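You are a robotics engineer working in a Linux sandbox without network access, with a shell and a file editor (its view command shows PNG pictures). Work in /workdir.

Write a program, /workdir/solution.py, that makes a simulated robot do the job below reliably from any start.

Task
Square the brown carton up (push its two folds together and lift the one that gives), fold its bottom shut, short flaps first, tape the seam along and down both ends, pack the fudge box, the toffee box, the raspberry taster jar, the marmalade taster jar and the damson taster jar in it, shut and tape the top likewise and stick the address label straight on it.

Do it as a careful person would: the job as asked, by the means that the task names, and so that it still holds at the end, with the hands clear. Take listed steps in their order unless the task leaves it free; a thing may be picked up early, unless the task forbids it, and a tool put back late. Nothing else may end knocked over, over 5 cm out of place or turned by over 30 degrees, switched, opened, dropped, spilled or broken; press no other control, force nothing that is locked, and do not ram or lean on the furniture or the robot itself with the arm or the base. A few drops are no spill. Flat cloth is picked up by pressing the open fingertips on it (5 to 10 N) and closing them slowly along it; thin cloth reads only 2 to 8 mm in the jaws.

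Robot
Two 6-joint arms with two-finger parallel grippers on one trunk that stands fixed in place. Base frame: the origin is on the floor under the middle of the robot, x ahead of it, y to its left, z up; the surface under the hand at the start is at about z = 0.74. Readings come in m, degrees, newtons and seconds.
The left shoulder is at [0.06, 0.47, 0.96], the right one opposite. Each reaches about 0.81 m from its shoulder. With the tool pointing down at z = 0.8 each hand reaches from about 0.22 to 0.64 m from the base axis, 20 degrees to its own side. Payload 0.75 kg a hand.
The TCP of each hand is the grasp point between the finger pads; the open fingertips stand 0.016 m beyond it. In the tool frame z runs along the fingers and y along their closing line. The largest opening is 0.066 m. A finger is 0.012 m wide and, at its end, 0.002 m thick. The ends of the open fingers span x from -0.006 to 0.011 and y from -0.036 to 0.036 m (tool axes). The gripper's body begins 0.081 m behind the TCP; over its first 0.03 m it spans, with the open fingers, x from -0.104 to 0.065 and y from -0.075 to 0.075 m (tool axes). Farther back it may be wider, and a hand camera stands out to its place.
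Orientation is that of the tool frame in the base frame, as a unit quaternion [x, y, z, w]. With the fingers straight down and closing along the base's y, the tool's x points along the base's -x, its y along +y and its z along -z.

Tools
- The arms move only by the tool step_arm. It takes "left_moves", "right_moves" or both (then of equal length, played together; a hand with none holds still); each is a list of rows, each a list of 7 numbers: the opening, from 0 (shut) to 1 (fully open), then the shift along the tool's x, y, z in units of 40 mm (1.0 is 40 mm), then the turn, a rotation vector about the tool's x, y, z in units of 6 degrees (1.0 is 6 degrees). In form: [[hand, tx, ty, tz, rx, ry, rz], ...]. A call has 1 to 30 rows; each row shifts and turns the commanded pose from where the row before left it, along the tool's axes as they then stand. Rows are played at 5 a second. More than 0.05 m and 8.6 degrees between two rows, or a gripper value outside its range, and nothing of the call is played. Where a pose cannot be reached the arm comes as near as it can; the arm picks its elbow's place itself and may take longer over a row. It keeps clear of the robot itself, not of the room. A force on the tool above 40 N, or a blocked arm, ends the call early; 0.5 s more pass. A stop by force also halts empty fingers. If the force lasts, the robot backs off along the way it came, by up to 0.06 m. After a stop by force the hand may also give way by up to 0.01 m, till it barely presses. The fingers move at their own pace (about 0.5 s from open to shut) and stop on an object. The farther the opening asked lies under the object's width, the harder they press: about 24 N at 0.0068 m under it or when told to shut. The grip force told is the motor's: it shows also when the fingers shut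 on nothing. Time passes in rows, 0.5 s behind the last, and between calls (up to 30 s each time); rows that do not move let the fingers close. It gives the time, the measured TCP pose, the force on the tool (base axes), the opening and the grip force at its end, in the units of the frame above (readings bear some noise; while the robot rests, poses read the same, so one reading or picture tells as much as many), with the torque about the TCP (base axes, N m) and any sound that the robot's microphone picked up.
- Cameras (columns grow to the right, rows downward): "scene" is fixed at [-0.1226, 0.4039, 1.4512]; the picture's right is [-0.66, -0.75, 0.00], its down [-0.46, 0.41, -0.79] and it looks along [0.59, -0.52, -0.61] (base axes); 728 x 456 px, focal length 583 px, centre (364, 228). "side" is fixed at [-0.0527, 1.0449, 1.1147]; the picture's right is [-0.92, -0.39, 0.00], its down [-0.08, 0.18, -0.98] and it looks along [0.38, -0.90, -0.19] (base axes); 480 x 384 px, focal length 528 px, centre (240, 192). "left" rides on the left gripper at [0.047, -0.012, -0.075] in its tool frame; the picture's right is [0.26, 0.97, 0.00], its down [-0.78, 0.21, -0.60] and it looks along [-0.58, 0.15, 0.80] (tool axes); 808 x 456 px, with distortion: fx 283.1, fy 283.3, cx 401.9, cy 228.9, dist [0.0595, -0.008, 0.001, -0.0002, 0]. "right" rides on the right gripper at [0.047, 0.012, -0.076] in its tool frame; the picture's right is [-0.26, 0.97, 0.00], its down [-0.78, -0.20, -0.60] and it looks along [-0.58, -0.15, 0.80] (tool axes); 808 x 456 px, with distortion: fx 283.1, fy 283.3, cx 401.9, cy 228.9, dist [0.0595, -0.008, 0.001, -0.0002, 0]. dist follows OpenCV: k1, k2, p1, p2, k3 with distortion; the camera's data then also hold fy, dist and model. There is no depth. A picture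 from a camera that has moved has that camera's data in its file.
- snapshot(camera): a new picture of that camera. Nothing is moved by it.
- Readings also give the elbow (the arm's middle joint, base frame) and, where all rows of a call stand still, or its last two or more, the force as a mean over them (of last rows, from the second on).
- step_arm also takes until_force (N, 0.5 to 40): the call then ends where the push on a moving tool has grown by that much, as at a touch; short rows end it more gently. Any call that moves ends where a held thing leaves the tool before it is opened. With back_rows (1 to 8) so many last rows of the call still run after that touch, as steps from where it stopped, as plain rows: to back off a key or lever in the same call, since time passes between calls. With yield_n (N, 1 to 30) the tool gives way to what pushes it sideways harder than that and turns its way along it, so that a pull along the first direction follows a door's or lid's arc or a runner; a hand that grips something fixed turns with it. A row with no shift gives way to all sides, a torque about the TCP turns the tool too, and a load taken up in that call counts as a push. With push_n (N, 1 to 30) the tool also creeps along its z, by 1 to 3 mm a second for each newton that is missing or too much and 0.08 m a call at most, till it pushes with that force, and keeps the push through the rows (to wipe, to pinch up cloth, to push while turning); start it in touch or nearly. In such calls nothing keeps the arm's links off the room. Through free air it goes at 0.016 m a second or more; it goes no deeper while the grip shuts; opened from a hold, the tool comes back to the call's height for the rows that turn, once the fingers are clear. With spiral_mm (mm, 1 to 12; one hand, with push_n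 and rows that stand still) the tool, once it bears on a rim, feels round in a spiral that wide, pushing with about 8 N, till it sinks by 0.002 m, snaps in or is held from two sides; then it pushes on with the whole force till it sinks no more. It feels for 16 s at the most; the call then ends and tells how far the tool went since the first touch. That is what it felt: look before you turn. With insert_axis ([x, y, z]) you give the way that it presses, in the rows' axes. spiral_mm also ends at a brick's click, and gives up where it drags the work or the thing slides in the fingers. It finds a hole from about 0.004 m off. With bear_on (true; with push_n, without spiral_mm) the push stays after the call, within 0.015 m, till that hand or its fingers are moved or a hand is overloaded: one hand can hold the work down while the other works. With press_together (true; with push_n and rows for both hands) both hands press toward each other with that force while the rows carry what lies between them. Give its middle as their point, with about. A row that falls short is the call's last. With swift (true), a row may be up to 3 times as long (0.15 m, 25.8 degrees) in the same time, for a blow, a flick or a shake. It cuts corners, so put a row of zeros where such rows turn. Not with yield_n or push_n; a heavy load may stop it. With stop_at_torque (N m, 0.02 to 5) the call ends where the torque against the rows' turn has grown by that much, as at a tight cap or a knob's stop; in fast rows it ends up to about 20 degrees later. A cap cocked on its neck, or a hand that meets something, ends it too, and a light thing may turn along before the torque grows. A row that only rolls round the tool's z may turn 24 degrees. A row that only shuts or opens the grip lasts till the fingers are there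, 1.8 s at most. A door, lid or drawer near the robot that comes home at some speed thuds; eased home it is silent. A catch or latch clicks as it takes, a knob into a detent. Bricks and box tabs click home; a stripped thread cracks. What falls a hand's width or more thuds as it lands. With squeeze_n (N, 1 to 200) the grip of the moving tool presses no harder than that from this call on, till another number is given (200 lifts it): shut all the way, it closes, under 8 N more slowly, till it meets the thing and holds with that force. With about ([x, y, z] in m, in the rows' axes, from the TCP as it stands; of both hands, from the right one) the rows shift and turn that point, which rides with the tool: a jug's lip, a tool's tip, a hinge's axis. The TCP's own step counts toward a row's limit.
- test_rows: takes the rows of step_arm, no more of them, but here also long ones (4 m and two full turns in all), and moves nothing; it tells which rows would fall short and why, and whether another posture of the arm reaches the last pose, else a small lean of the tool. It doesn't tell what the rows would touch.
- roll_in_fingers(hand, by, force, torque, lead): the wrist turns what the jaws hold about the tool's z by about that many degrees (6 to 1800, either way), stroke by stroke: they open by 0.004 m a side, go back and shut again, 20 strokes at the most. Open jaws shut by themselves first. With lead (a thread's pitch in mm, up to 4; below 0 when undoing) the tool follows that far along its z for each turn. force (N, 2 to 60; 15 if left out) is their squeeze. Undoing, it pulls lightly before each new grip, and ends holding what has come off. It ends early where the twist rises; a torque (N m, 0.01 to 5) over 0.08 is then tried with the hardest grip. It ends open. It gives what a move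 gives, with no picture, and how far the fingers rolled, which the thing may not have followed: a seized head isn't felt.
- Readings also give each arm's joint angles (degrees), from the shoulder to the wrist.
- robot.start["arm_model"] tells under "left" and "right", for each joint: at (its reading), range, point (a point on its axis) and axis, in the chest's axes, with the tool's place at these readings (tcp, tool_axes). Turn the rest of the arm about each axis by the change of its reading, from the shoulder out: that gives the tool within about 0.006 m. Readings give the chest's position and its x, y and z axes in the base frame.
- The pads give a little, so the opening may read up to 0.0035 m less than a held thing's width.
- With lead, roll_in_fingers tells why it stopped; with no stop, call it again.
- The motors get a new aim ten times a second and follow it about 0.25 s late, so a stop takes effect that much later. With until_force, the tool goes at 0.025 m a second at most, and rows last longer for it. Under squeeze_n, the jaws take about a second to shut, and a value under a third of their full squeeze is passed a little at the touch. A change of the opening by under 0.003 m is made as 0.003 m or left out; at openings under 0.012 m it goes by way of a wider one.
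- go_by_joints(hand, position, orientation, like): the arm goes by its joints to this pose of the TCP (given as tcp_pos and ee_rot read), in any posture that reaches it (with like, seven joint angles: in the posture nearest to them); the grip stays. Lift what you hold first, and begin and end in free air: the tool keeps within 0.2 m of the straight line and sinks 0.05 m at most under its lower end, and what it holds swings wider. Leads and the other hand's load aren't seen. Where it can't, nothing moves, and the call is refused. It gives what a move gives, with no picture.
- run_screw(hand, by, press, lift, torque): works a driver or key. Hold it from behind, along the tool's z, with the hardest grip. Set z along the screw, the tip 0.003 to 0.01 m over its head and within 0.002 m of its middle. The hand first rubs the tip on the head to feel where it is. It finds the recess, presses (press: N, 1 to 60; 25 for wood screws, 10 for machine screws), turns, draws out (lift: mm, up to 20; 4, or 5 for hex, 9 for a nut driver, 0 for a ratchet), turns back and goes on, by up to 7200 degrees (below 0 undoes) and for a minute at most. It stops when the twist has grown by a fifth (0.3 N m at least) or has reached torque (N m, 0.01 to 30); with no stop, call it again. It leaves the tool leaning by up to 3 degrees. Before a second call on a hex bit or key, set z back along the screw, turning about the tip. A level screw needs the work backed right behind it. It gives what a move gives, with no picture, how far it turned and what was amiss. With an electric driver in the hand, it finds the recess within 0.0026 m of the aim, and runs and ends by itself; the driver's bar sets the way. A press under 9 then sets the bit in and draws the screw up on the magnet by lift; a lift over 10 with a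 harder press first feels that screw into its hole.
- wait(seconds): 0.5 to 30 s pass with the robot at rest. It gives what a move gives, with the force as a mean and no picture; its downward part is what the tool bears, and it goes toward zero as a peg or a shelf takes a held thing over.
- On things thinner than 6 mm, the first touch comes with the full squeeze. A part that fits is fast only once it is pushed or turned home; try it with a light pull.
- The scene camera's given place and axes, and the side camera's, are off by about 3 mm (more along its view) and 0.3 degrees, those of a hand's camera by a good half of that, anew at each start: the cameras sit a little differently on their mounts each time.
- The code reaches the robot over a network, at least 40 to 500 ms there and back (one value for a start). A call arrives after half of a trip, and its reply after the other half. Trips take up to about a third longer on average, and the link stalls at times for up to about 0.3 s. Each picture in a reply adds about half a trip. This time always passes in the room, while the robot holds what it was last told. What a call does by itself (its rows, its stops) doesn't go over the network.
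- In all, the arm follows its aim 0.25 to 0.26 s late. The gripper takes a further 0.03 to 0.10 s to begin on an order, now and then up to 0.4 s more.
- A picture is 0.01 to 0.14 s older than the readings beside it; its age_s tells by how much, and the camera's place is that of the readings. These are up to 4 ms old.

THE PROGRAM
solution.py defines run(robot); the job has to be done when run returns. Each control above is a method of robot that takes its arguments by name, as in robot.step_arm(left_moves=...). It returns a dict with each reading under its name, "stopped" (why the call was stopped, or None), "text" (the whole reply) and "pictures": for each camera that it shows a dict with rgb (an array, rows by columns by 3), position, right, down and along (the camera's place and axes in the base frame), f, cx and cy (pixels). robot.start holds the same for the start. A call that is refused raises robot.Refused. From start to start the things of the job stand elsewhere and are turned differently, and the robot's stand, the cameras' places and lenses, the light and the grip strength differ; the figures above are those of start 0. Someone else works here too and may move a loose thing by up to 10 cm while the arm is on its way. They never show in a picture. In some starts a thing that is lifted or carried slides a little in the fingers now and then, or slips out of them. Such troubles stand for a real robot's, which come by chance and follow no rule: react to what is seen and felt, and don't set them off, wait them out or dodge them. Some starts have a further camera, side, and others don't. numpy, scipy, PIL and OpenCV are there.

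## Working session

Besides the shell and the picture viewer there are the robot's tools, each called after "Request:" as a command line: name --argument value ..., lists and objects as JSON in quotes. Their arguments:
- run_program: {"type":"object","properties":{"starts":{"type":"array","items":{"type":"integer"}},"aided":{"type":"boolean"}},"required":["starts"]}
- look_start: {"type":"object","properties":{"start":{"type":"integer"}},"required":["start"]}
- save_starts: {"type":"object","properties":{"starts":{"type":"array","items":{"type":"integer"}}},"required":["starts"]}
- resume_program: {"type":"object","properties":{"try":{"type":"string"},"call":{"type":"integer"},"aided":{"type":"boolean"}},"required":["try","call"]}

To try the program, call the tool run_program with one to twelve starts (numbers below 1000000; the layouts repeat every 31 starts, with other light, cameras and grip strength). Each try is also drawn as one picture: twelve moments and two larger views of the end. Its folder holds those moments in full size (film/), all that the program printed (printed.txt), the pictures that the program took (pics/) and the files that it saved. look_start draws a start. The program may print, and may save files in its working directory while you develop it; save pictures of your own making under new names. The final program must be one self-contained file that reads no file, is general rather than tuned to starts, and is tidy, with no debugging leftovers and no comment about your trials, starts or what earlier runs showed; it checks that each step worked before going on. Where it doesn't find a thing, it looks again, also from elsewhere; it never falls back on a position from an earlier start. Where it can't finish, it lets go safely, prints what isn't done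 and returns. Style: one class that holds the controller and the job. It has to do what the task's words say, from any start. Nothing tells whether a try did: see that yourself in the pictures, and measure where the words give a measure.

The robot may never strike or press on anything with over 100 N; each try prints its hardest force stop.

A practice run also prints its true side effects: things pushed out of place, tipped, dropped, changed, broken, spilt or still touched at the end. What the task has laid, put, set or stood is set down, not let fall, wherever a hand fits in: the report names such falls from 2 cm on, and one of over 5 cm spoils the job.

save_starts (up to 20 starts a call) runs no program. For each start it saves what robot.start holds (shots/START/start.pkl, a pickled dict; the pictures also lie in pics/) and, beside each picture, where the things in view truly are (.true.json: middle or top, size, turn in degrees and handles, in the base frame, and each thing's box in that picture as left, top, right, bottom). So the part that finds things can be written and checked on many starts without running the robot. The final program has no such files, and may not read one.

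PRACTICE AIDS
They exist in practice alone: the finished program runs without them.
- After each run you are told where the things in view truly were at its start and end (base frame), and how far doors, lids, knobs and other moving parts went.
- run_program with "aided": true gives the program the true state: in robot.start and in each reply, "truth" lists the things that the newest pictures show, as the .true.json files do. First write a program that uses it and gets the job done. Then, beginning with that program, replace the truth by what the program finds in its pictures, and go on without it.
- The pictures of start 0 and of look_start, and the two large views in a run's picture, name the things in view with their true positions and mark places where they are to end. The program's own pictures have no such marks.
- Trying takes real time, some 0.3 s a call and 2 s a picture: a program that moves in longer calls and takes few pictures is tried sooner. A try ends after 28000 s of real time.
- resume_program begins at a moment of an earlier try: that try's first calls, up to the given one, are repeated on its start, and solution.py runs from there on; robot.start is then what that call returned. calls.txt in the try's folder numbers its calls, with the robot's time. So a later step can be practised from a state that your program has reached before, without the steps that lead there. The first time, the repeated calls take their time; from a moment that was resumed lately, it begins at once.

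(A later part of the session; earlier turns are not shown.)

```bash
cd /workdir; ls; ls src dev runs | head -100
```

```text
__pycache__
ck
dev
pics
runs
shots
solution.py
src
start0
dev:
__pycache__
b.sh
ba.py
ba2.py
ba3.py
base0.py
cal0.py
close.py
crop.py
d1.py
d2.py
devtail.py
extra.py
geo.py
kin.py
last.sh
mk.sh
mock.py
mock2.py
mont.py
plan.py
tape.py
truecam.py
vw.py

runs:
003_start0
004_start0
005_start0
005_start1
006_start0
007_start0
008_start0
009_start0
010_start0
011_start0
012_start0
013_start0
014_start0
015_start0
016_start0
017_start0
018_start0
019_start0
019_start1
020_start0
021_start0
022_start0
023_start0
024_start0
025_start0
026_start0
027_start0
028_start0
029_start0
030_start0
031_start0
032_start0
033_start0
034_start0
035_start0
036_start0

src:
a_head.py
b_ctrl.py
e_carton.py
f_shut.py
```

```bash
cd /workdir; cat src/a_head.py src/b_ctrl.py
```

```text
"""Erects a carton, packs it, tapes it shut and labels it with two soft-jointed arms."""
import math
from collections import namedtuple

import cv2
import numpy as np
from scipy.spatial.transform import Rotation

X, Y, Z = np.eye(3)
HANDS = ('left', 'right')
SIDE = {'left': 1.0, 'right': -1.0}         # sign of y on the hand's own side

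# The arm: six joints from the shoulder out.
LOW = np.radians([-170, -100, 5, -170, 10, -170])
HIGH = np.radians([170, 66, 170, 170, 123, 170])
PLAY = np.radians([0.15, 0.65, 0.48, 0.25, 0.28, 0.28])    # lag that friction leaves in each joint
STIFFNESS = np.array([100.0, 265.0, 240.0, 15.0, 37.0, 10.0])    # N m per radian
UPPER_ARM, FOREARM, WRIST = np.array([0.06, 0.0, 0.3]), 0.3, 0.1997
FLANGE = np.array([[0, 0, 1.0], [0, 1, 0], [-1, 0, 0]])
SPAN, TIP = 0.066, 0.016                    # largest opening; fingertips beyond the TCP

TABLE = 0.74
LENGTH, WIDTH, DEPTH, FLAP, BOARD = 0.21, 0.15, 0.101, 0.076, 0.0035      # the carton

# Its flaps: the way out, the hinge's distance from the middle and its depth under the rim.
FLAPS = {'left': (Y, LENGTH / 2, 0.004), 'right': (-Y, LENGTH / 2, 0.004),
         'far': (X, WIDTH / 2, 0.0), 'near': (-X, WIDTH / 2, 0.0)}

# A place for the tool: position, axes, opening (None keeps it) and the force it is to exert.
Aim = namedtuple('Aim', 'p R grip push', defaults=(None, (0.0, 0.0, 0.0)))
Block = namedtuple('Block', 'centre R half')


def unit(v):
    v = np.asarray(v, float)
    return v / np.linalg.norm(v)


def turn(axis, degrees):
    return cv2.Rodrigues(unit(axis) * math.radians(degrees))[0]


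def exp(vector):
    return cv2.Rodrigues(np.asarray(vector, float))[0]


def log(R):
    return Rotation.from_matrix(R).as_rotvec()


def frame(z, x=None, y=None):
    """Axes with the given z, and x or y as near as may be to the given one."""
    z = unit(z)
    if y is not None:
        x = np.cross(y, z)
    x = unit(x - z * np.dot(x, z))
    return np.column_stack([x, np.cross(z, x), z])


def sin(degrees):
    return math.sin(math.radians(degrees))


def cos(degrees):
    return math.cos(math.radians(degrees))


def spin(axis, angle):
    """Rotation about the x, y or z axis (0, 1, 2), in radians."""
    c, s, R = math.cos(angle), math.sin(angle), np.eye(3)
    i, j = (axis + 1) % 3, (axis + 2) % 3
    R[i, i], R[i, j], R[j, i], R[j, j] = c, -s, s, c
    return R


def shoulder(hand):
    return np.array([0.06, 0.47 * SIDE[hand], 0.96])


def linkage(hand, q):
    """TCP, tool axes, and a point on and the direction of each joint's axis."""
    s, base = -SIDE[hand], shoulder(hand)
    waist = spin(2, s * q[0])
    elbow = base + waist @ spin(1, q[1]) @ UPPER_ARM
    forearm = waist @ spin(1, q[1] + q[2] - math.pi / 2)
    wrist = elbow + forearm[:, 0] * FOREARM
    rolled = forearm @ spin(0, s * q[3])
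    R = rolled @ spin(1, q[4]) @ spin(0, s * q[5]) @ FLANGE
    points = np.array([base, base, elbow, wrist, wrist, wrist])
    axes = np.array([s * Z, waist[:, 1], waist[:, 1], s * forearm[:, 0], rolled[:, 1], s * R[:, 2]])
    return wrist + R[:, 2] * WRIST, R, points, axes


def forward(hand, q):
    return linkage(hand, q)[:2]


def inverse(hand, p, R):
    """Joint angles for a tool pose, or None where it is out of reach."""
    s, w = -SIDE[hand], p - R[:, 2] * WRIST - shoulder(hand)
    upper, crank = np.linalg.norm(UPPER_ARM), math.atan2(UPPER_ARM[0], UPPER_ARM[2])
    c = (w @ w - upper ** 2 - FOREARM ** 2) / (2 * upper * FOREARM)
    if abs(c) > 1:
        return None
    bend = math.acos(c)
    lean = math.atan2(math.hypot(w[0], w[1]), w[2]) - math.atan2(FOREARM * math.sin(bend), upper + FOREARM * c)
    heading = math.atan2(w[1], w[0])
    M = (spin(2, heading) @ spin(1, lean + bend - math.pi / 2)).T @ R @ FLANGE.T
    return np.array([s * heading, lean - crank, bend + crank, s * math.atan2(M[1, 0], -M[2, 0]),
                     math.acos(np.clip(M[0, 0], -1, 1)), s * math.atan2(M[0, 1], M[0, 2])])


def leeway(q):
    """Degrees to the nearest joint limit; the stretched elbow counts as one."""
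    if q is None:
        return -90.0
    return math.degrees(min((q - LOW).min(), (HIGH - q).min(), q[2] - 0.45))


def shell(x, y, z, pitch=0.014):
    """Points on the faces of a box with the given extents."""
    axes = [np.linspace(a, b, max(2, math.ceil((b - a) / pitch) + 1)) for a, b in (x, y, z)]
    grid = np.stack(np.meshgrid(*axes, indexing='ij'), -1).reshape(-1, 3)
    return grid[((grid == grid.min(0)) | (grid == grid.max(0))).any(1)]


def hand_shape(opening):
    """Points on the gripper and its cameras, in the tool frame."""
    half = opening * SPAN / 2
    parts = [shell((-0.038, 0.022), (-0.075, 0.075), (-0.100, -0.077), 0.02),
             shell((0.040, 0.066), (-0.030, 0.030), (-0.097, -0.073), 0.03),
             shell((-0.104, -0.060), (-0.022, 0.022), (-0.135, -0.088), 0.025),
             shell((-0.035, 0.035), (-0.035, 0.035), (-0.225, -0.100), 0.036)]
    for z in np.linspace(TIP, -0.068, 8):
        low, high, thick = (np.interp(-z, [-TIP, 0.02, 0.045], v) for v in
                            ([-0.004, -0.018, -0.028], [0.010, 0.021, 0.028], [0.002, 0.020, 0.027]))
        parts.append([[x, s * (half + y), z] for x in (low, high) for y in (0.001, thick) for s in (1, -1)])
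    return np.vstack(parts)


def gap(points, block):
    """Signed distance of each point from a block."""
    d = np.abs((points - block.centre) @ block.R) - block.half
    return np.linalg.norm(np.maximum(d, 0), axis=-1) + np.minimum(d.max(-1), 0)


def between(a, b, t):
    return Aim(a.p + (b.p - a.p) * t, a.R @ exp(log(a.R.T @ b.R) * t), b.grip,
               np.multiply(a.push, 1 - t) + np.multiply(b.push, t))


def shifted(aim, by, **changes):
    return aim._replace(p=aim.p + by, **changes)


SHAPES = [hand_shape(k / 4) for k in range(5)]
REACH = np.array([0.5, 0.5, 0.4, 0.2, 0.22, 0.11])      # how far the tool sweeps for a radian of each joint


class Job:
    def __init__(self, robot):
        self.robot, self.reading = robot, robot.start
        self.offset = {h: np.zeros(6) for h in HANDS}       # true joint angles less their readings
        self.command = {h: self.joints(h) for h in HANDS}   # what the robot holds, as it reads joints
        self.lag = {h: np.zeros(6) for h in HANDS}          # which way each joint moved last
        self.trim = {h: np.zeros(6) for h in HANDS}
        self.aim = {h: Aim(*self.pose(h), 1.0) for h in HANDS}
        self.contact = {h: Z * TIP for h in HANDS}          # where a hand exerts its force, in its own frame
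        self.load = {h: np.empty((0, 3)) for h in HANDS}    # points on what a hand carries
        self.blocks = {'table': Block(np.array([0.5, 0, TABLE - 0.5]), np.eye(3), np.array([1, 1.5, 0.5])),
                       'stand': Block(np.array([-0.22, 0, 0.33]), np.eye(3), np.array([0.4, 0.6, 0.5]))}
        self.random = np.random.default_rng(0)

    # ---------------------------------------------------------------- moving the arms

    def joints(self, hand):
        return np.radians(np.delete(self.reading[hand + '_joint angles'], 2))

    def pose(self, hand):
        """Where the tool truly is."""
        return forward(hand, self.joints(hand) + self.offset[hand])

    def point(self, hand, on_tool):
        p, R = self.pose(hand)
        return p + R @ on_tool

    def behind(self, hand):
        """How far the fingertips, or the working end of what they hold, stay behind their aim."""
        aim, contact = self.aim[hand], self.contact[hand]
        return aim.p + aim.R @ contact - self.point(hand, contact)

    def width(self, hand):
        return self.reading[hand + '_width']

    def solve(self, hand, aim):
        q = inverse(hand, aim.p, aim.R)
        if leeway(q) < -12 or (q < LOW - 0.06).any() or (q > HIGH + 0.05).any():
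            raise RuntimeError(f'the {hand} hand cannot reach {np.round(aim.p, 3)}')
        return q

    def rows(self, hand, path):
        """Rows for step_arm that lead the joints by their friction and by the force to be exerted."""
        before, rows = self.solve(hand, self.aim[hand]), []
        for aim in path:
            q = self.solve(hand, aim)
            self.lag[hand] = np.clip(self.lag[hand] + (q - before) / 0.003, -1, 1)
            p, R, points, axes = linkage(hand, q)
            torque = np.cross(axes, p + R @ self.contact[hand] - points) @ aim.push
            command = q - self.offset[hand] + self.lag[hand] * PLAY + self.trim[hand] + torque / STIFFNESS
            grip = self.aim[hand].grip if aim.grip is None else aim.grip
            (p0, R0), (p1, R1) = forward(hand, self.command[hand]), forward(hand, command)
            rows.append([grip, *(R0.T @ (p1 - p0) / 0.04), *(np.degrees(log(R0.T @ R1)) / 6)])
            self.command[hand], self.aim[hand], before = command, aim._replace(grip=grip), q
        return np.array(rows)

    def follow(self, paths, **options):
        """Plays a path for each hand given. Returns why the robot stopped early, or None."""
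        count = max(map(len, paths.values()))
        rows = {h: self.rows(h, path + path[-1:] * (count - len(path))) for h, path in paths.items()}
        size = np.max([[np.linalg.norm(r[:, 1:4], axis=1) / 1.2, np.linalg.norm(r[:, 4:], axis=1) / 1.4]
                       for r in rows.values()], axis=(0, 1))
        parts = np.maximum(1, np.ceil(size)).astype(int)
        for h in rows:
            rows[h] = np.array([piece for row, n in zip(rows[h], parts) for piece in self.split(row, n)])
        for first in range(0, parts.sum(), 30):
            moves = {h + '_moves': r[first:first + 30].tolist() for h, r in rows.items()}
            self.reading = self.robot.step_arm(**moves, **options)
            if self.reading['stopped'] or 'commanded pose is now' in self.reading['text']:
                for h in HANDS:
                    self.command[h], self.lag[h], self.trim[h] = self.joints(h), np.zeros(6), np.zeros(6)
                    self.aim[h] = Aim(*self.pose(h), self.aim[h].grip)
                return self.reading['stopped'] or 'fell short'
        return None

    @staticmethod
    def split(row, count):
        step = exp(np.radians(row[4:]) * 6 / count).T
        return [[row[0], *(np.linalg.matrix_power(step, k) @ row[1:4] / count), *(row[4:] / count)]
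                for k in range(count)]

    def move(self, speed=0.15, hold=0, options=None, **aims):
        """Straight moves through an aim or a list of aims for each hand given, in step with each other."""
        aims = {h: a if isinstance(a, list) else [a] for h, a in aims.items()}
        paths, last = {h: [] for h in aims}, dict(self.aim)
        for k in range(max(map(len, aims.values()))):
            goal = {h: a[min(k, len(a) - 1)] for h, a in aims.items()}
            count = max(math.ceil(max(np.linalg.norm(a.p - last[h].p) * 5 / speed,
                                      np.linalg.norm(log(last[h].R.T @ a.R)) / min(0.13, 0.04 + speed),
                                      np.linalg.norm(np.subtract(a.push, last[h].push)) / 3, 0.5))
                        for h, a in goal.items())
            for h, a in goal.items():
                paths[h] += [between(last[h], a, (i + 1) / count) for i in range(count)]
            last = goal
        return self.follow({h: p + p[-1:] * hold for h, p in paths.items()}, **(options or {}))

    def settle(self, *hands, within=0.0015):
        """Takes out what the joints still lag behind their aim in free air."""
        for _ in range(3):
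            late = [h for h in hands if np.linalg.norm(self.behind(h)) > within]
            if not late:
                return
            for h in late:
                error = self.solve(h, self.aim[h]) - self.joints(h) - self.offset[h]
                error[np.abs(error) < 0.0012] = 0
                same = np.sign(error) * self.lag[h] > 0.5
                self.trim[h] = np.clip(self.trim[h] + 0.8 * error * same, -0.03, 0.03)
                self.lag[h] = np.where(error == 0, self.lag[h], np.sign(error))
            self.follow({h: [self.aim[h]] * 2 for h in late})

    def grip(self, hand, opening, **options):
        self.follow({hand: [self.aim[hand]._replace(grip=opening)] * 3}, **options)

    def body(self, hand, q, opening=1.0):
        """Points on the hand, its load and its arm, and the radius round each."""
        p, R, joints, _ = linkage(hand, q)
        shape = np.vstack([SHAPES[round(opening * 4)], self.load[hand]])
        t = np.linspace(0, 1, 9)[:, None]
        arm = np.vstack([joints[2] + (joints[3] - joints[2]) * t, joints[2] + (joints[1] - joints[2]) * t[:5]])
        return np.vstack([p + shape @ R.T, arm]), np.r_[np.zeros(len(shape)), np.full(len(arm), 0.035)]

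    def clearance(self, hand, q, opening=1.0, ignore=(), other=None):
        """Least distance of an arm from the known things and from the other arm at its joints `other`."""
        points, radius = self.body(hand, q, opening)
        least = min((gap(points, b) - radius).min() for name, b in self.blocks.items() if name not in ignore)
        if other is not None:
            theirs, their_radius = self.body(HANDS[hand == 'left'], other)
            apart = np.linalg.norm(points[::3, None] - theirs[::3], axis=2) - radius[::3, None] - their_radius[::3]
            least = min(least, apart.min() - 0.025)
        return least

    def route(self, hand, goal, other):
        """Joint angles along a way clear of things, found by growing two trees toward each other."""
        start, opening = self.solve(hand, self.aim[hand]), self.aim[hand].grip
        ends = [(q, self.clearance(hand, q, opening, other=other) - 0.003) for q in (start, goal)]

        def free(a, b):
            for t in np.linspace(1, 0, 1 + math.ceil(np.linalg.norm((b - a) * REACH) / 0.015 + 1e-9))[:-1]:
                q = a + (b - a) * t
                need = min(0.025, *(c + 0.1 * np.linalg.norm((q - end) * REACH) for end, c in ends))
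                if self.clearance(hand, q, opening, other=other) < need:
                    return False
            return True

        way, trees = [start, goal] if free(start, goal) else None, ([[start]], [[goal]])
        for attempt in range(1500):
            if way:
                break
            own, far = trees[attempt % 2], trees[1 - attempt % 2]
            branch = own[self.random.integers(len(own))]
            q = np.clip(branch[-1] + self.random.normal(0, 0.05, 6) / REACH + [0, -0.1, 0, 0, 0, 0], LOW, HIGH)
            if leeway(q) >= 0 and free(branch[-1], q):
                own.append(branch + [q])
                near = min(far, key=lambda b: np.linalg.norm((b[-1] - q) * REACH))
                if free(q, near[-1]):
                    way = (own[-1] + near[::-1])[::-1 if attempt % 2 else 1]
        if not way:
            raise RuntimeError(f'no clear way for the {hand} arm')
        short = [0]
        while short[-1] < len(way) - 1:
            i = short[-1]
            short.append(next(j for j in range(len(way) - 1, i, -1) if j == i + 1 or free(way[i], way[j])))
        path = []
        for a, b in zip(short, short[1:]):
            step = way[b] - way[a]
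            (p0, R0), (p1, R1) = forward(hand, way[a]), forward(hand, way[b])
            count = math.ceil(max(np.linalg.norm(p1 - p0) / 0.04, np.linalg.norm(log(R0.T @ R1)) / 0.125,
                                  np.abs(step).max() / 0.14, 0.5))
            path += [way[a] + step * (k + 1) / count for k in range(count)]
        return path

    def travel(self, **aims):
        """Takes each hand given to its aim through free air; both at once where they keep apart."""
        here = {h: self.solve(h, self.aim[h]) for h in HANDS}
        there = {h: self.solve(h, a) for h, a in aims.items()}
        ways = {h: self.route(h, q, here[HANDS[h == 'left']] if len(aims) == 1 else None) for h, q in there.items()}
        if len(ways) == 2:
            count = max(map(len, ways.values()))
            a, b = (w + w[-1:] * (count - len(w)) for w in (ways['left'], ways['right']))
            least = min(0.01, self.clearance('left', a[-1], other=b[-1]), self.clearance('left', a[0], other=b[0]))
            if any(self.clearance('left', p, other=q) < min(least, self.clearance('left', p)) - 0.005
                   for p, q in zip(a, b)):
                return [self.travel(**{h: aim}) for h, aim in aims.items()][-1]
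        for h in ways:
            self.trim[h] = np.zeros(6)
        return self.follow({h: [Aim(*forward(h, q)) for q in way] + [aims[h]] for h, way in ways.items()})
```

```bash
cd /workdir; cat src/e_carton.py src/f_shut.py; cat dev/b.sh dev/devtail.py
```

```text
    # ---------------------------------------------------------------- the carton

    def edge_aim(self, hand, y, z, push=(0, 0, 0)):
        """Shut fingers leaning so that one edge of their tips leads toward the carton, that edge at y, z."""
        if hand == 'left':
            R, edge = frame([0, -sin(45), -cos(45)], x=-X), np.array([0.003, -0.002, TIP])
        else:
            R, edge = frame([0, sin(38), -cos(38)], x=-Y), np.array([-0.004, 0, TIP])
        return Aim(np.array([self.work[0], y, z]) - R @ edge, R, 0.0, push)

    def fold_aims(self, hinge, opened, force):
        """Both hands on the folds of the carton, opened by so many degrees; `hinge` is the edge it stands on."""
        right, left = min(opened, 84), max(0, opened - 84)
        near = np.array([0, hinge + LENGTH * cos(left), TABLE + BOARD + LENGTH * sin(left)])
        far = np.array([0, hinge - WIDTH * cos(right), TABLE + BOARD + WIDTH * sin(right)])
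        push = unit(near - far) * force
        return self.edge_aim('left', *near[1:], -push), self.edge_aim('right', *far[1:], push)

    def bend(self, hinge, first, last, force):
        aims = [self.fold_aims(hinge, a, force(a)) for a in np.linspace(first, last, 2 + int(abs(last - first) / 5))]
        return self.move(0.07, left=[a for a, _ in aims], right=[b for _, b in aims])

    def clamp_aims(self, centre, yaw, pitch, lean=0, apart=0.0, force=0.0):
        """Open fingertips on both short walls; at pitch 0 the line through the tips is level."""
        aims, along = {}, turn(Z, yaw) @ Y
        for h in HANDS:
            s = SIDE[h]
            R = turn(Z, yaw) @ turn(Y, pitch) @ turn(X, s * lean) @ frame(-s * Y, x=-Z)
            edge = np.array([np.interp(lean, [-3, 3], [0.010, -0.004]), 0, TIP])
            aims[h] = Aim(centre + s * along * (LENGTH / 2 + BOARD + apart) - R @ edge, R, 1.0, -s * along * force)
        return aims

    def poke_aims(self, centre, yaw, apart=0.0, force=0.0):
        """Shut fingertips on the middle of both short walls."""
        aims, along = {}, turn(Z, yaw) @ Y
        for h in HANDS:
            s = SIDE[h]
            R = turn(Z, yaw * 0.4) @ frame([0, -s * sin(45), -cos(45)], x=s * Y)
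            tip = centre + s * along * (LENGTH / 2 + BOARD + apart)
            aims[h] = Aim(tip - R @ [-0.004, 0, TIP], R, 0.0, -s * along * force)
        return aims

    def on_carton(self, along, across, up):
        """A point given from the middle of the carton's rim: along the seam, across it and up."""
        return self.rim + turn(Z, self.yaw) @ [across, along, up]

    def tool(self, tilt_across, tilt_along, heading):
        """Tool axes in the carton's frame: pointing down, turned by the heading, then leant toward +x and +y."""
        lean = np.radians([-tilt_along, tilt_across, 0])
        return turn(Z, self.yaw) @ exp(lean) @ turn(Z, heading) @ frame(-Z, x=-X)

    def on_flap(self, flap, angle, radius, aside=0.0):
        """A point on the outer face of a flap that is folded in by the angle, and the face's normal."""
        out, half, sunk = FLAPS[flap]
        along, normal = Z * cos(angle) - out * sin(angle), out * cos(angle) + Z * sin(angle)
        point = out * half - Z * sunk + along * radius + normal * BOARD + np.abs(np.cross(Z, out)) * aside
        return self.rim + turn(Z, self.yaw) @ point, turn(Z, self.yaw) @ normal

    def push_aim(self, flap, angle, radius, aside, R, grip, force=0.0):
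        """The foremost corner of the fingertips on a flap, with their middle at that radius."""
        point, normal = self.on_flap(flap, angle, radius, aside)
        corners = np.array([[x, y * (grip * SPAN / 2 + 0.002), 0] for x in (-0.007, 0.007) for y in (-1, 1)]) @ R.T
        return Aim(point - R @ [0.003, 0, TIP] - normal * (corners @ normal).min(), R, grip, -force * normal)

    def pull_aim(self, flap, angle, radius, aside, R, force=0.0):
        """Open fingers astride a flap, the tip of the outer one on it."""
        point, normal = self.on_flap(flap, angle, radius, aside)
        outer = np.sign(R[:, 1] @ turn(Z, self.yaw) @ FLAPS[flap][0])
        return Aim(point - R @ [0.003, outer * SPAN / 2, TIP], R, 1.0, -force * normal)

    def pinch_aim(self, flap, angle, radius, aside, R, grip, push=(0, 0, 0)):
        """Fingers on both faces of a flap and turned with it; R is for the upright flap."""
        point, normal = self.on_flap(flap, angle, radius, aside)
        R = turn(np.cross(turn(Z, self.yaw) @ FLAPS[flap][0], Z), angle) @ R
        return Aim(point - normal * BOARD / 2 - R @ [0.003, 0, TIP], R, grip, push)

    def sweep(self, speed, poses, **more):
        """Both hands through a list of aims for the two."""
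        return self.move(speed, **{h: [pose[h] for pose in poses] for h in HANDS}, **more)

    def finger_aim(self, hand, point, push=(0, 0, 0), grip=0.0):
        """Fingertips at a point, the tool leaning toward its shoulder no more than the reach needs."""
        out = unit((point - shoulder(hand)) * [1, 1, 0])
        frames = [frame(out * sin(tilt) - Z * cos(tilt), x=-out - Z) for tilt in range(0, 55, 3)]
        aims = [Aim(point - R @ [0.003, 0, TIP], R, grip, push) for R in frames]
        return max(aims, key=lambda a: min(leeway(inverse(hand, a.p, a.R)), 12) - a.R[2, 2])

    def slide_flat(self, centre, yaw, goal):
        """Draws the flat carton to the goal, square to the robot, under a fingertip of each hand."""
        def spots(t, height, force):
            middle, along = centre + (goal - centre) * t, turn(Z, yaw * (1 - t)) @ Y
            return {h: self.finger_aim(h, middle + along * SIDE[h] * 0.13 + Z * height, -Z * force) for h in HANDS}
        self.travel(**spots(0, 0.05, 0))
        self.move(0.08, **spots(0, 0.008, 0))
        self.move(hold=1, **spots(0, 0.008, 7))
        self.move(0.08, hold=1, **spots(1, 0.008, 7))
        self.move(**spots(1, 0.008, 0))
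        self.move(**spots(1, 0.06, 0))


    def shut_short_flaps(self):
        """The right hand draws its flap in and ends between the two, holding both down."""
        flat, steep = self.tool(*self.P1), self.tool(8, 0, 0)

        def both(left, right):
            return {'left': self.push_aim('left', *left[:2], 0, flat, 1.0, left[2]),
                    'right': self.pull_aim('right', *right[:2], 0.012, steep, right[2])}
        above = both((-22, 0.05, 0), (-18, 0.055, 0))
        self.travel(left=above['left'], right=shifted(above['right'], Z * 0.05))
        self.move(0.08, **both((-15, 0.05, 0), (-15, 0.055, 0)))
        self.settle(*HANDS)
        self.mark('at short flaps')
        self.sweep(0.05, [both(*step) for step in (
            ((0, 0.05, 0), (0, 0.055, 0)), ((20, 0.05, 2), (20, 0.055, 1)), ((45, 0.05, 3), (40, 0.055, 2)),
            ((65, 0.047, 4), (60, 0.057, 2.5)), ((88, 0.042, 5), (80, 0.06, 3)),
            ((102, 0.036, 6), (92, 0.066, 3)), ((106, 0.033, 7), (101, 0.072, 3)))])
        self.mark('short')
        back = [self.push_aim('left', a, 0.036, 0, flat, 1.0) for a in (80, 60)]
        self.move(0.06, right=self.aim['right']._replace(push=-Z * 6),
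                  left=[back[0], shifted(back[1], self.way(0.05, 0, 0.03))])
        self.mark('handed over')

    def shut_near_flap(self, flared):
        """The left hand breaks the crease with a pinch; the right one takes over and presses the flap down."""
        aside = self.way(0.06, 0, 0.015)

        def pinch(angle, grip, force=0):
            return self.pinch_aim('near', angle, 0.054, 0.07, self.tool(*self.P2), grip, -Z * force)

        def push(angle, force=0):
            return self.push_aim('near', angle, 0.06, -0.012, self.tool(-22, -32, -42), 0.0, force)
        self.travel(left=shifted(pinch(-flared, 0.8), aside))
        self.move(0.08, left=pinch(-flared, 0.8))
        self.settle('left')
        self.grip('left', 0)
        self.mark('pinched')
        self.move(0.05, left=[pinch(a, 0, 4) for a in np.linspace(-flared, 52, 8)[1:]])
        self.mark('creased')
        right = self.aim['right']._replace(push=(0, 0, 0))
        self.move(0.1, right=[shifted(right, Z * 0.02), shifted(right, Z * 0.1), shifted(push(45), Z * 0.06), push(40)])
        self.move(0.05, right=push(52, 5), left=pinch(52, 0))
        self.mark('taken over')
        self.grip('left', 0.2)
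        self.move(0.1, left=shifted(pinch(52, 0.2), aside))
        self.move(0.05, right=[push(75, 7), push(90, 16)])
        self.mark('near shut')

    def shut_far_flap(self, flared):
        """The left hand draws the last flap in and ends astride the seam."""
        def pull(angle, radius, force=0, down=0):
            aim = self.pull_aim('far', angle, radius, 0.06, self.tool(max(0, -angle) * 0.4, self.P3, -90), force)
            return aim._replace(push=aim.push - Z * down)
        self.travel(left=shifted(pull(-flared - 18, 0.056), Z * 0.05))
        self.move(0.08, left=pull(-flared - 15, 0.056))
        self.mark('at far')
        self.move(0.05, left=[pull(-flared, 0.056), *[pull(a, 0.054, 6, 4) for a in np.linspace(15 - flared, 15, 3)],
                              pull(45, 0.05, 7, 3), pull(70, 0.047, 8), pull(90, 0.042, 12)])
        self.move(0.08, left=self.aim['left']._replace(push=-Z * 16),
                  right=shifted(self.aim['right'], self.way(-0.04, -0.04, 0.07), push=(0, 0, 0)))
        self.mark('shut')

    P1, P2, P3 = (0, 50, -90), (0, 70, -90), 25

    def way(self, along, across, up):
        return turn(Z, self.yaw) @ [across, along, up]

    def mark(self, tag):
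        pass
#!/bin/sh
# dev build: src + harness + stdin, then a dry run
cd /workdir; cat src/*.py dev/devtail.py > solution.py; cat >> solution.py; python3 dev/mock2.py $1 2>&1 | tail -16

# ------------------------------------------------------------------ dev harness
import pickle, os, sys
sys.path.insert(0,'/workdir/dev')
np.set_printoptions(suppress=True,precision=4,linewidth=200)
class Count:
    def __init__(s,robot): s.r=robot; s.n=0; s.start=robot.start; s.Refused=robot.Refused; s.truth={t['name']:t for t in robot.start.get('truth',[])}
    def __getattr__(s,name):
        f=getattr(s.r,name)
        def g(**kw):
            s.n+=1; r=f(**kw)
            if name=='snapshot': s.truth.update({t['name']:t for t in r.get('truth',[])}); s.fresh={t['name']:t for t in r.get('truth',[])}
            elif name=='step_arm':
                ex=[l for l in r['text'].split('\n') if l and not l.startswith(('time','left_','right_','chest','left joints','right joints','heard: rip','heard: snap'))]
                if ex: print('   !',s.n,r['time'],' '.join(ex)[:260])
            return r
        return g
def mm(v): return str(np.round(np.asarray(v)*1000).astype(int).tolist()).replace(' ','')
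class Dev(Job):
    def __init__(s,robot,start=None,ck=None):
        super().__init__(Count(robot)); s.mock=type(robot).__name__=='Mock'; s.jlog=[]
        if start is not None:
            from cal0 import CAL
            for h in HANDS: s.offset[h]=np.radians(CAL[start][h][0]); s.aim[h]=Aim(*s.pose(h),1.0)
        if ck:
            d=pickle.load(open(f'/workdir/runs/{ck}.ck','rb')); s.robot.n=d.pop('calls'); s.robot.truth=d.pop('truth')
            for k,v in d.items(): setattr(s,k,s.thaw(v))
            if s.mock: robot.set(s.command,s.aim); s.reading=robot.read()
    def freeze(s,v):
        if isinstance(v,tuple) and hasattr(v,'_fields'): return ('@',type(v).__name__,[s.freeze(x) for x in v])
        if isinstance(v,dict): return {k:s.freeze(x) for k,x in v.items()}
        if isinstance(v,list): return [s.freeze(x) for x in v]
        return v
    def thaw(s,v):
        if isinstance(v,tuple) and len(v)==3 and isinstance(v[0],str) and v[0]=='@': return globals()[v[1]](*[s.thaw(x) for x in v[2]])
        if isinstance(v,dict): return {k:s.thaw(x) for k,x in v.items()}
        if isinstance(v,list): return [s.thaw(x) for x in v]
        return v
    def save(s,name):
        if s.mock: return
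        d={k:s.freeze(v) for k,v in s.__dict__.items() if k not in('robot','mock','jlog')}; d['calls']=s.robot.n; d['truth']=s.robot.truth
        pickle.dump(d,open(name+'.ck','wb')); print('CK',name,'call',s.robot.n,'t',s.reading['time'])
    def snap(s,*cams):
        for c in cams: s.robot.snapshot(camera=c)
    def show(s,tag,*cams,hands=HANDS):
        o=str(tag)
        for h in hands: o+=f" {h[0]}{mm(s.point(h,s.contact[h]))} b{mm(s.behind(h))} F{mm(np.array(s.reading[h+'_wrist_force'])/1000)}"+(f" w{s.width(h)*1000:.1f}" if 0.002<s.width(h)<0.064 else '')
        T={}
        for c in cams: s.snap(c); T.update(s.robot.fresh)
        if T:
            o+=' |'
            for n,t in sorted(T.items()):
                if 'now' in t and 'carton' in n and abs(t['now'])>0.25 and 'back wall' not in n: o+=f" {'w' if 'wall' in n else ''.join(w[0] for w in n.split()[2:4])}={t['now']:.{int(abs(t['now'])<10 or 'wall' in n)}f}"
            for n in ('brown carton','red tape gun')[:1+getattr(s,'showgun',0)]:
                c=T.get(n)
                if c: o+=f" {n.split()[-1][0]}{mm(c['centre'])} y{c['yaw']:.0f} t{c['tilt']}"
        print(o); s.jlog.append({h:(s.command[h],s.joints(h),s.offset[h],s.lag[h],s.aim[h].push,s.reading[h+'_wrist_force']) for h in HANDS})
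        if not s.mock: pickle.dump(s.jlog,open('jlog.pkl','wb'))
        return s.robot.truth
    def true_carton(s,look=True):
        if look and not s.mock: s.snap('scene')
        t=s.robot.truth['brown carton inside']; yaw=(t['yaw']+90+90)%180-90
        s.rim=np.array([t['top'][0],t['top'][1],t['top'][2]+0.006]); s.yaw=yaw
        s.blocks['carton']=Block(s.rim-Z*DEPTH/2,turn(Z,yaw),np.array([0.08,0.11,0.127])); print('carton',mm(s.rim),yaw)
```

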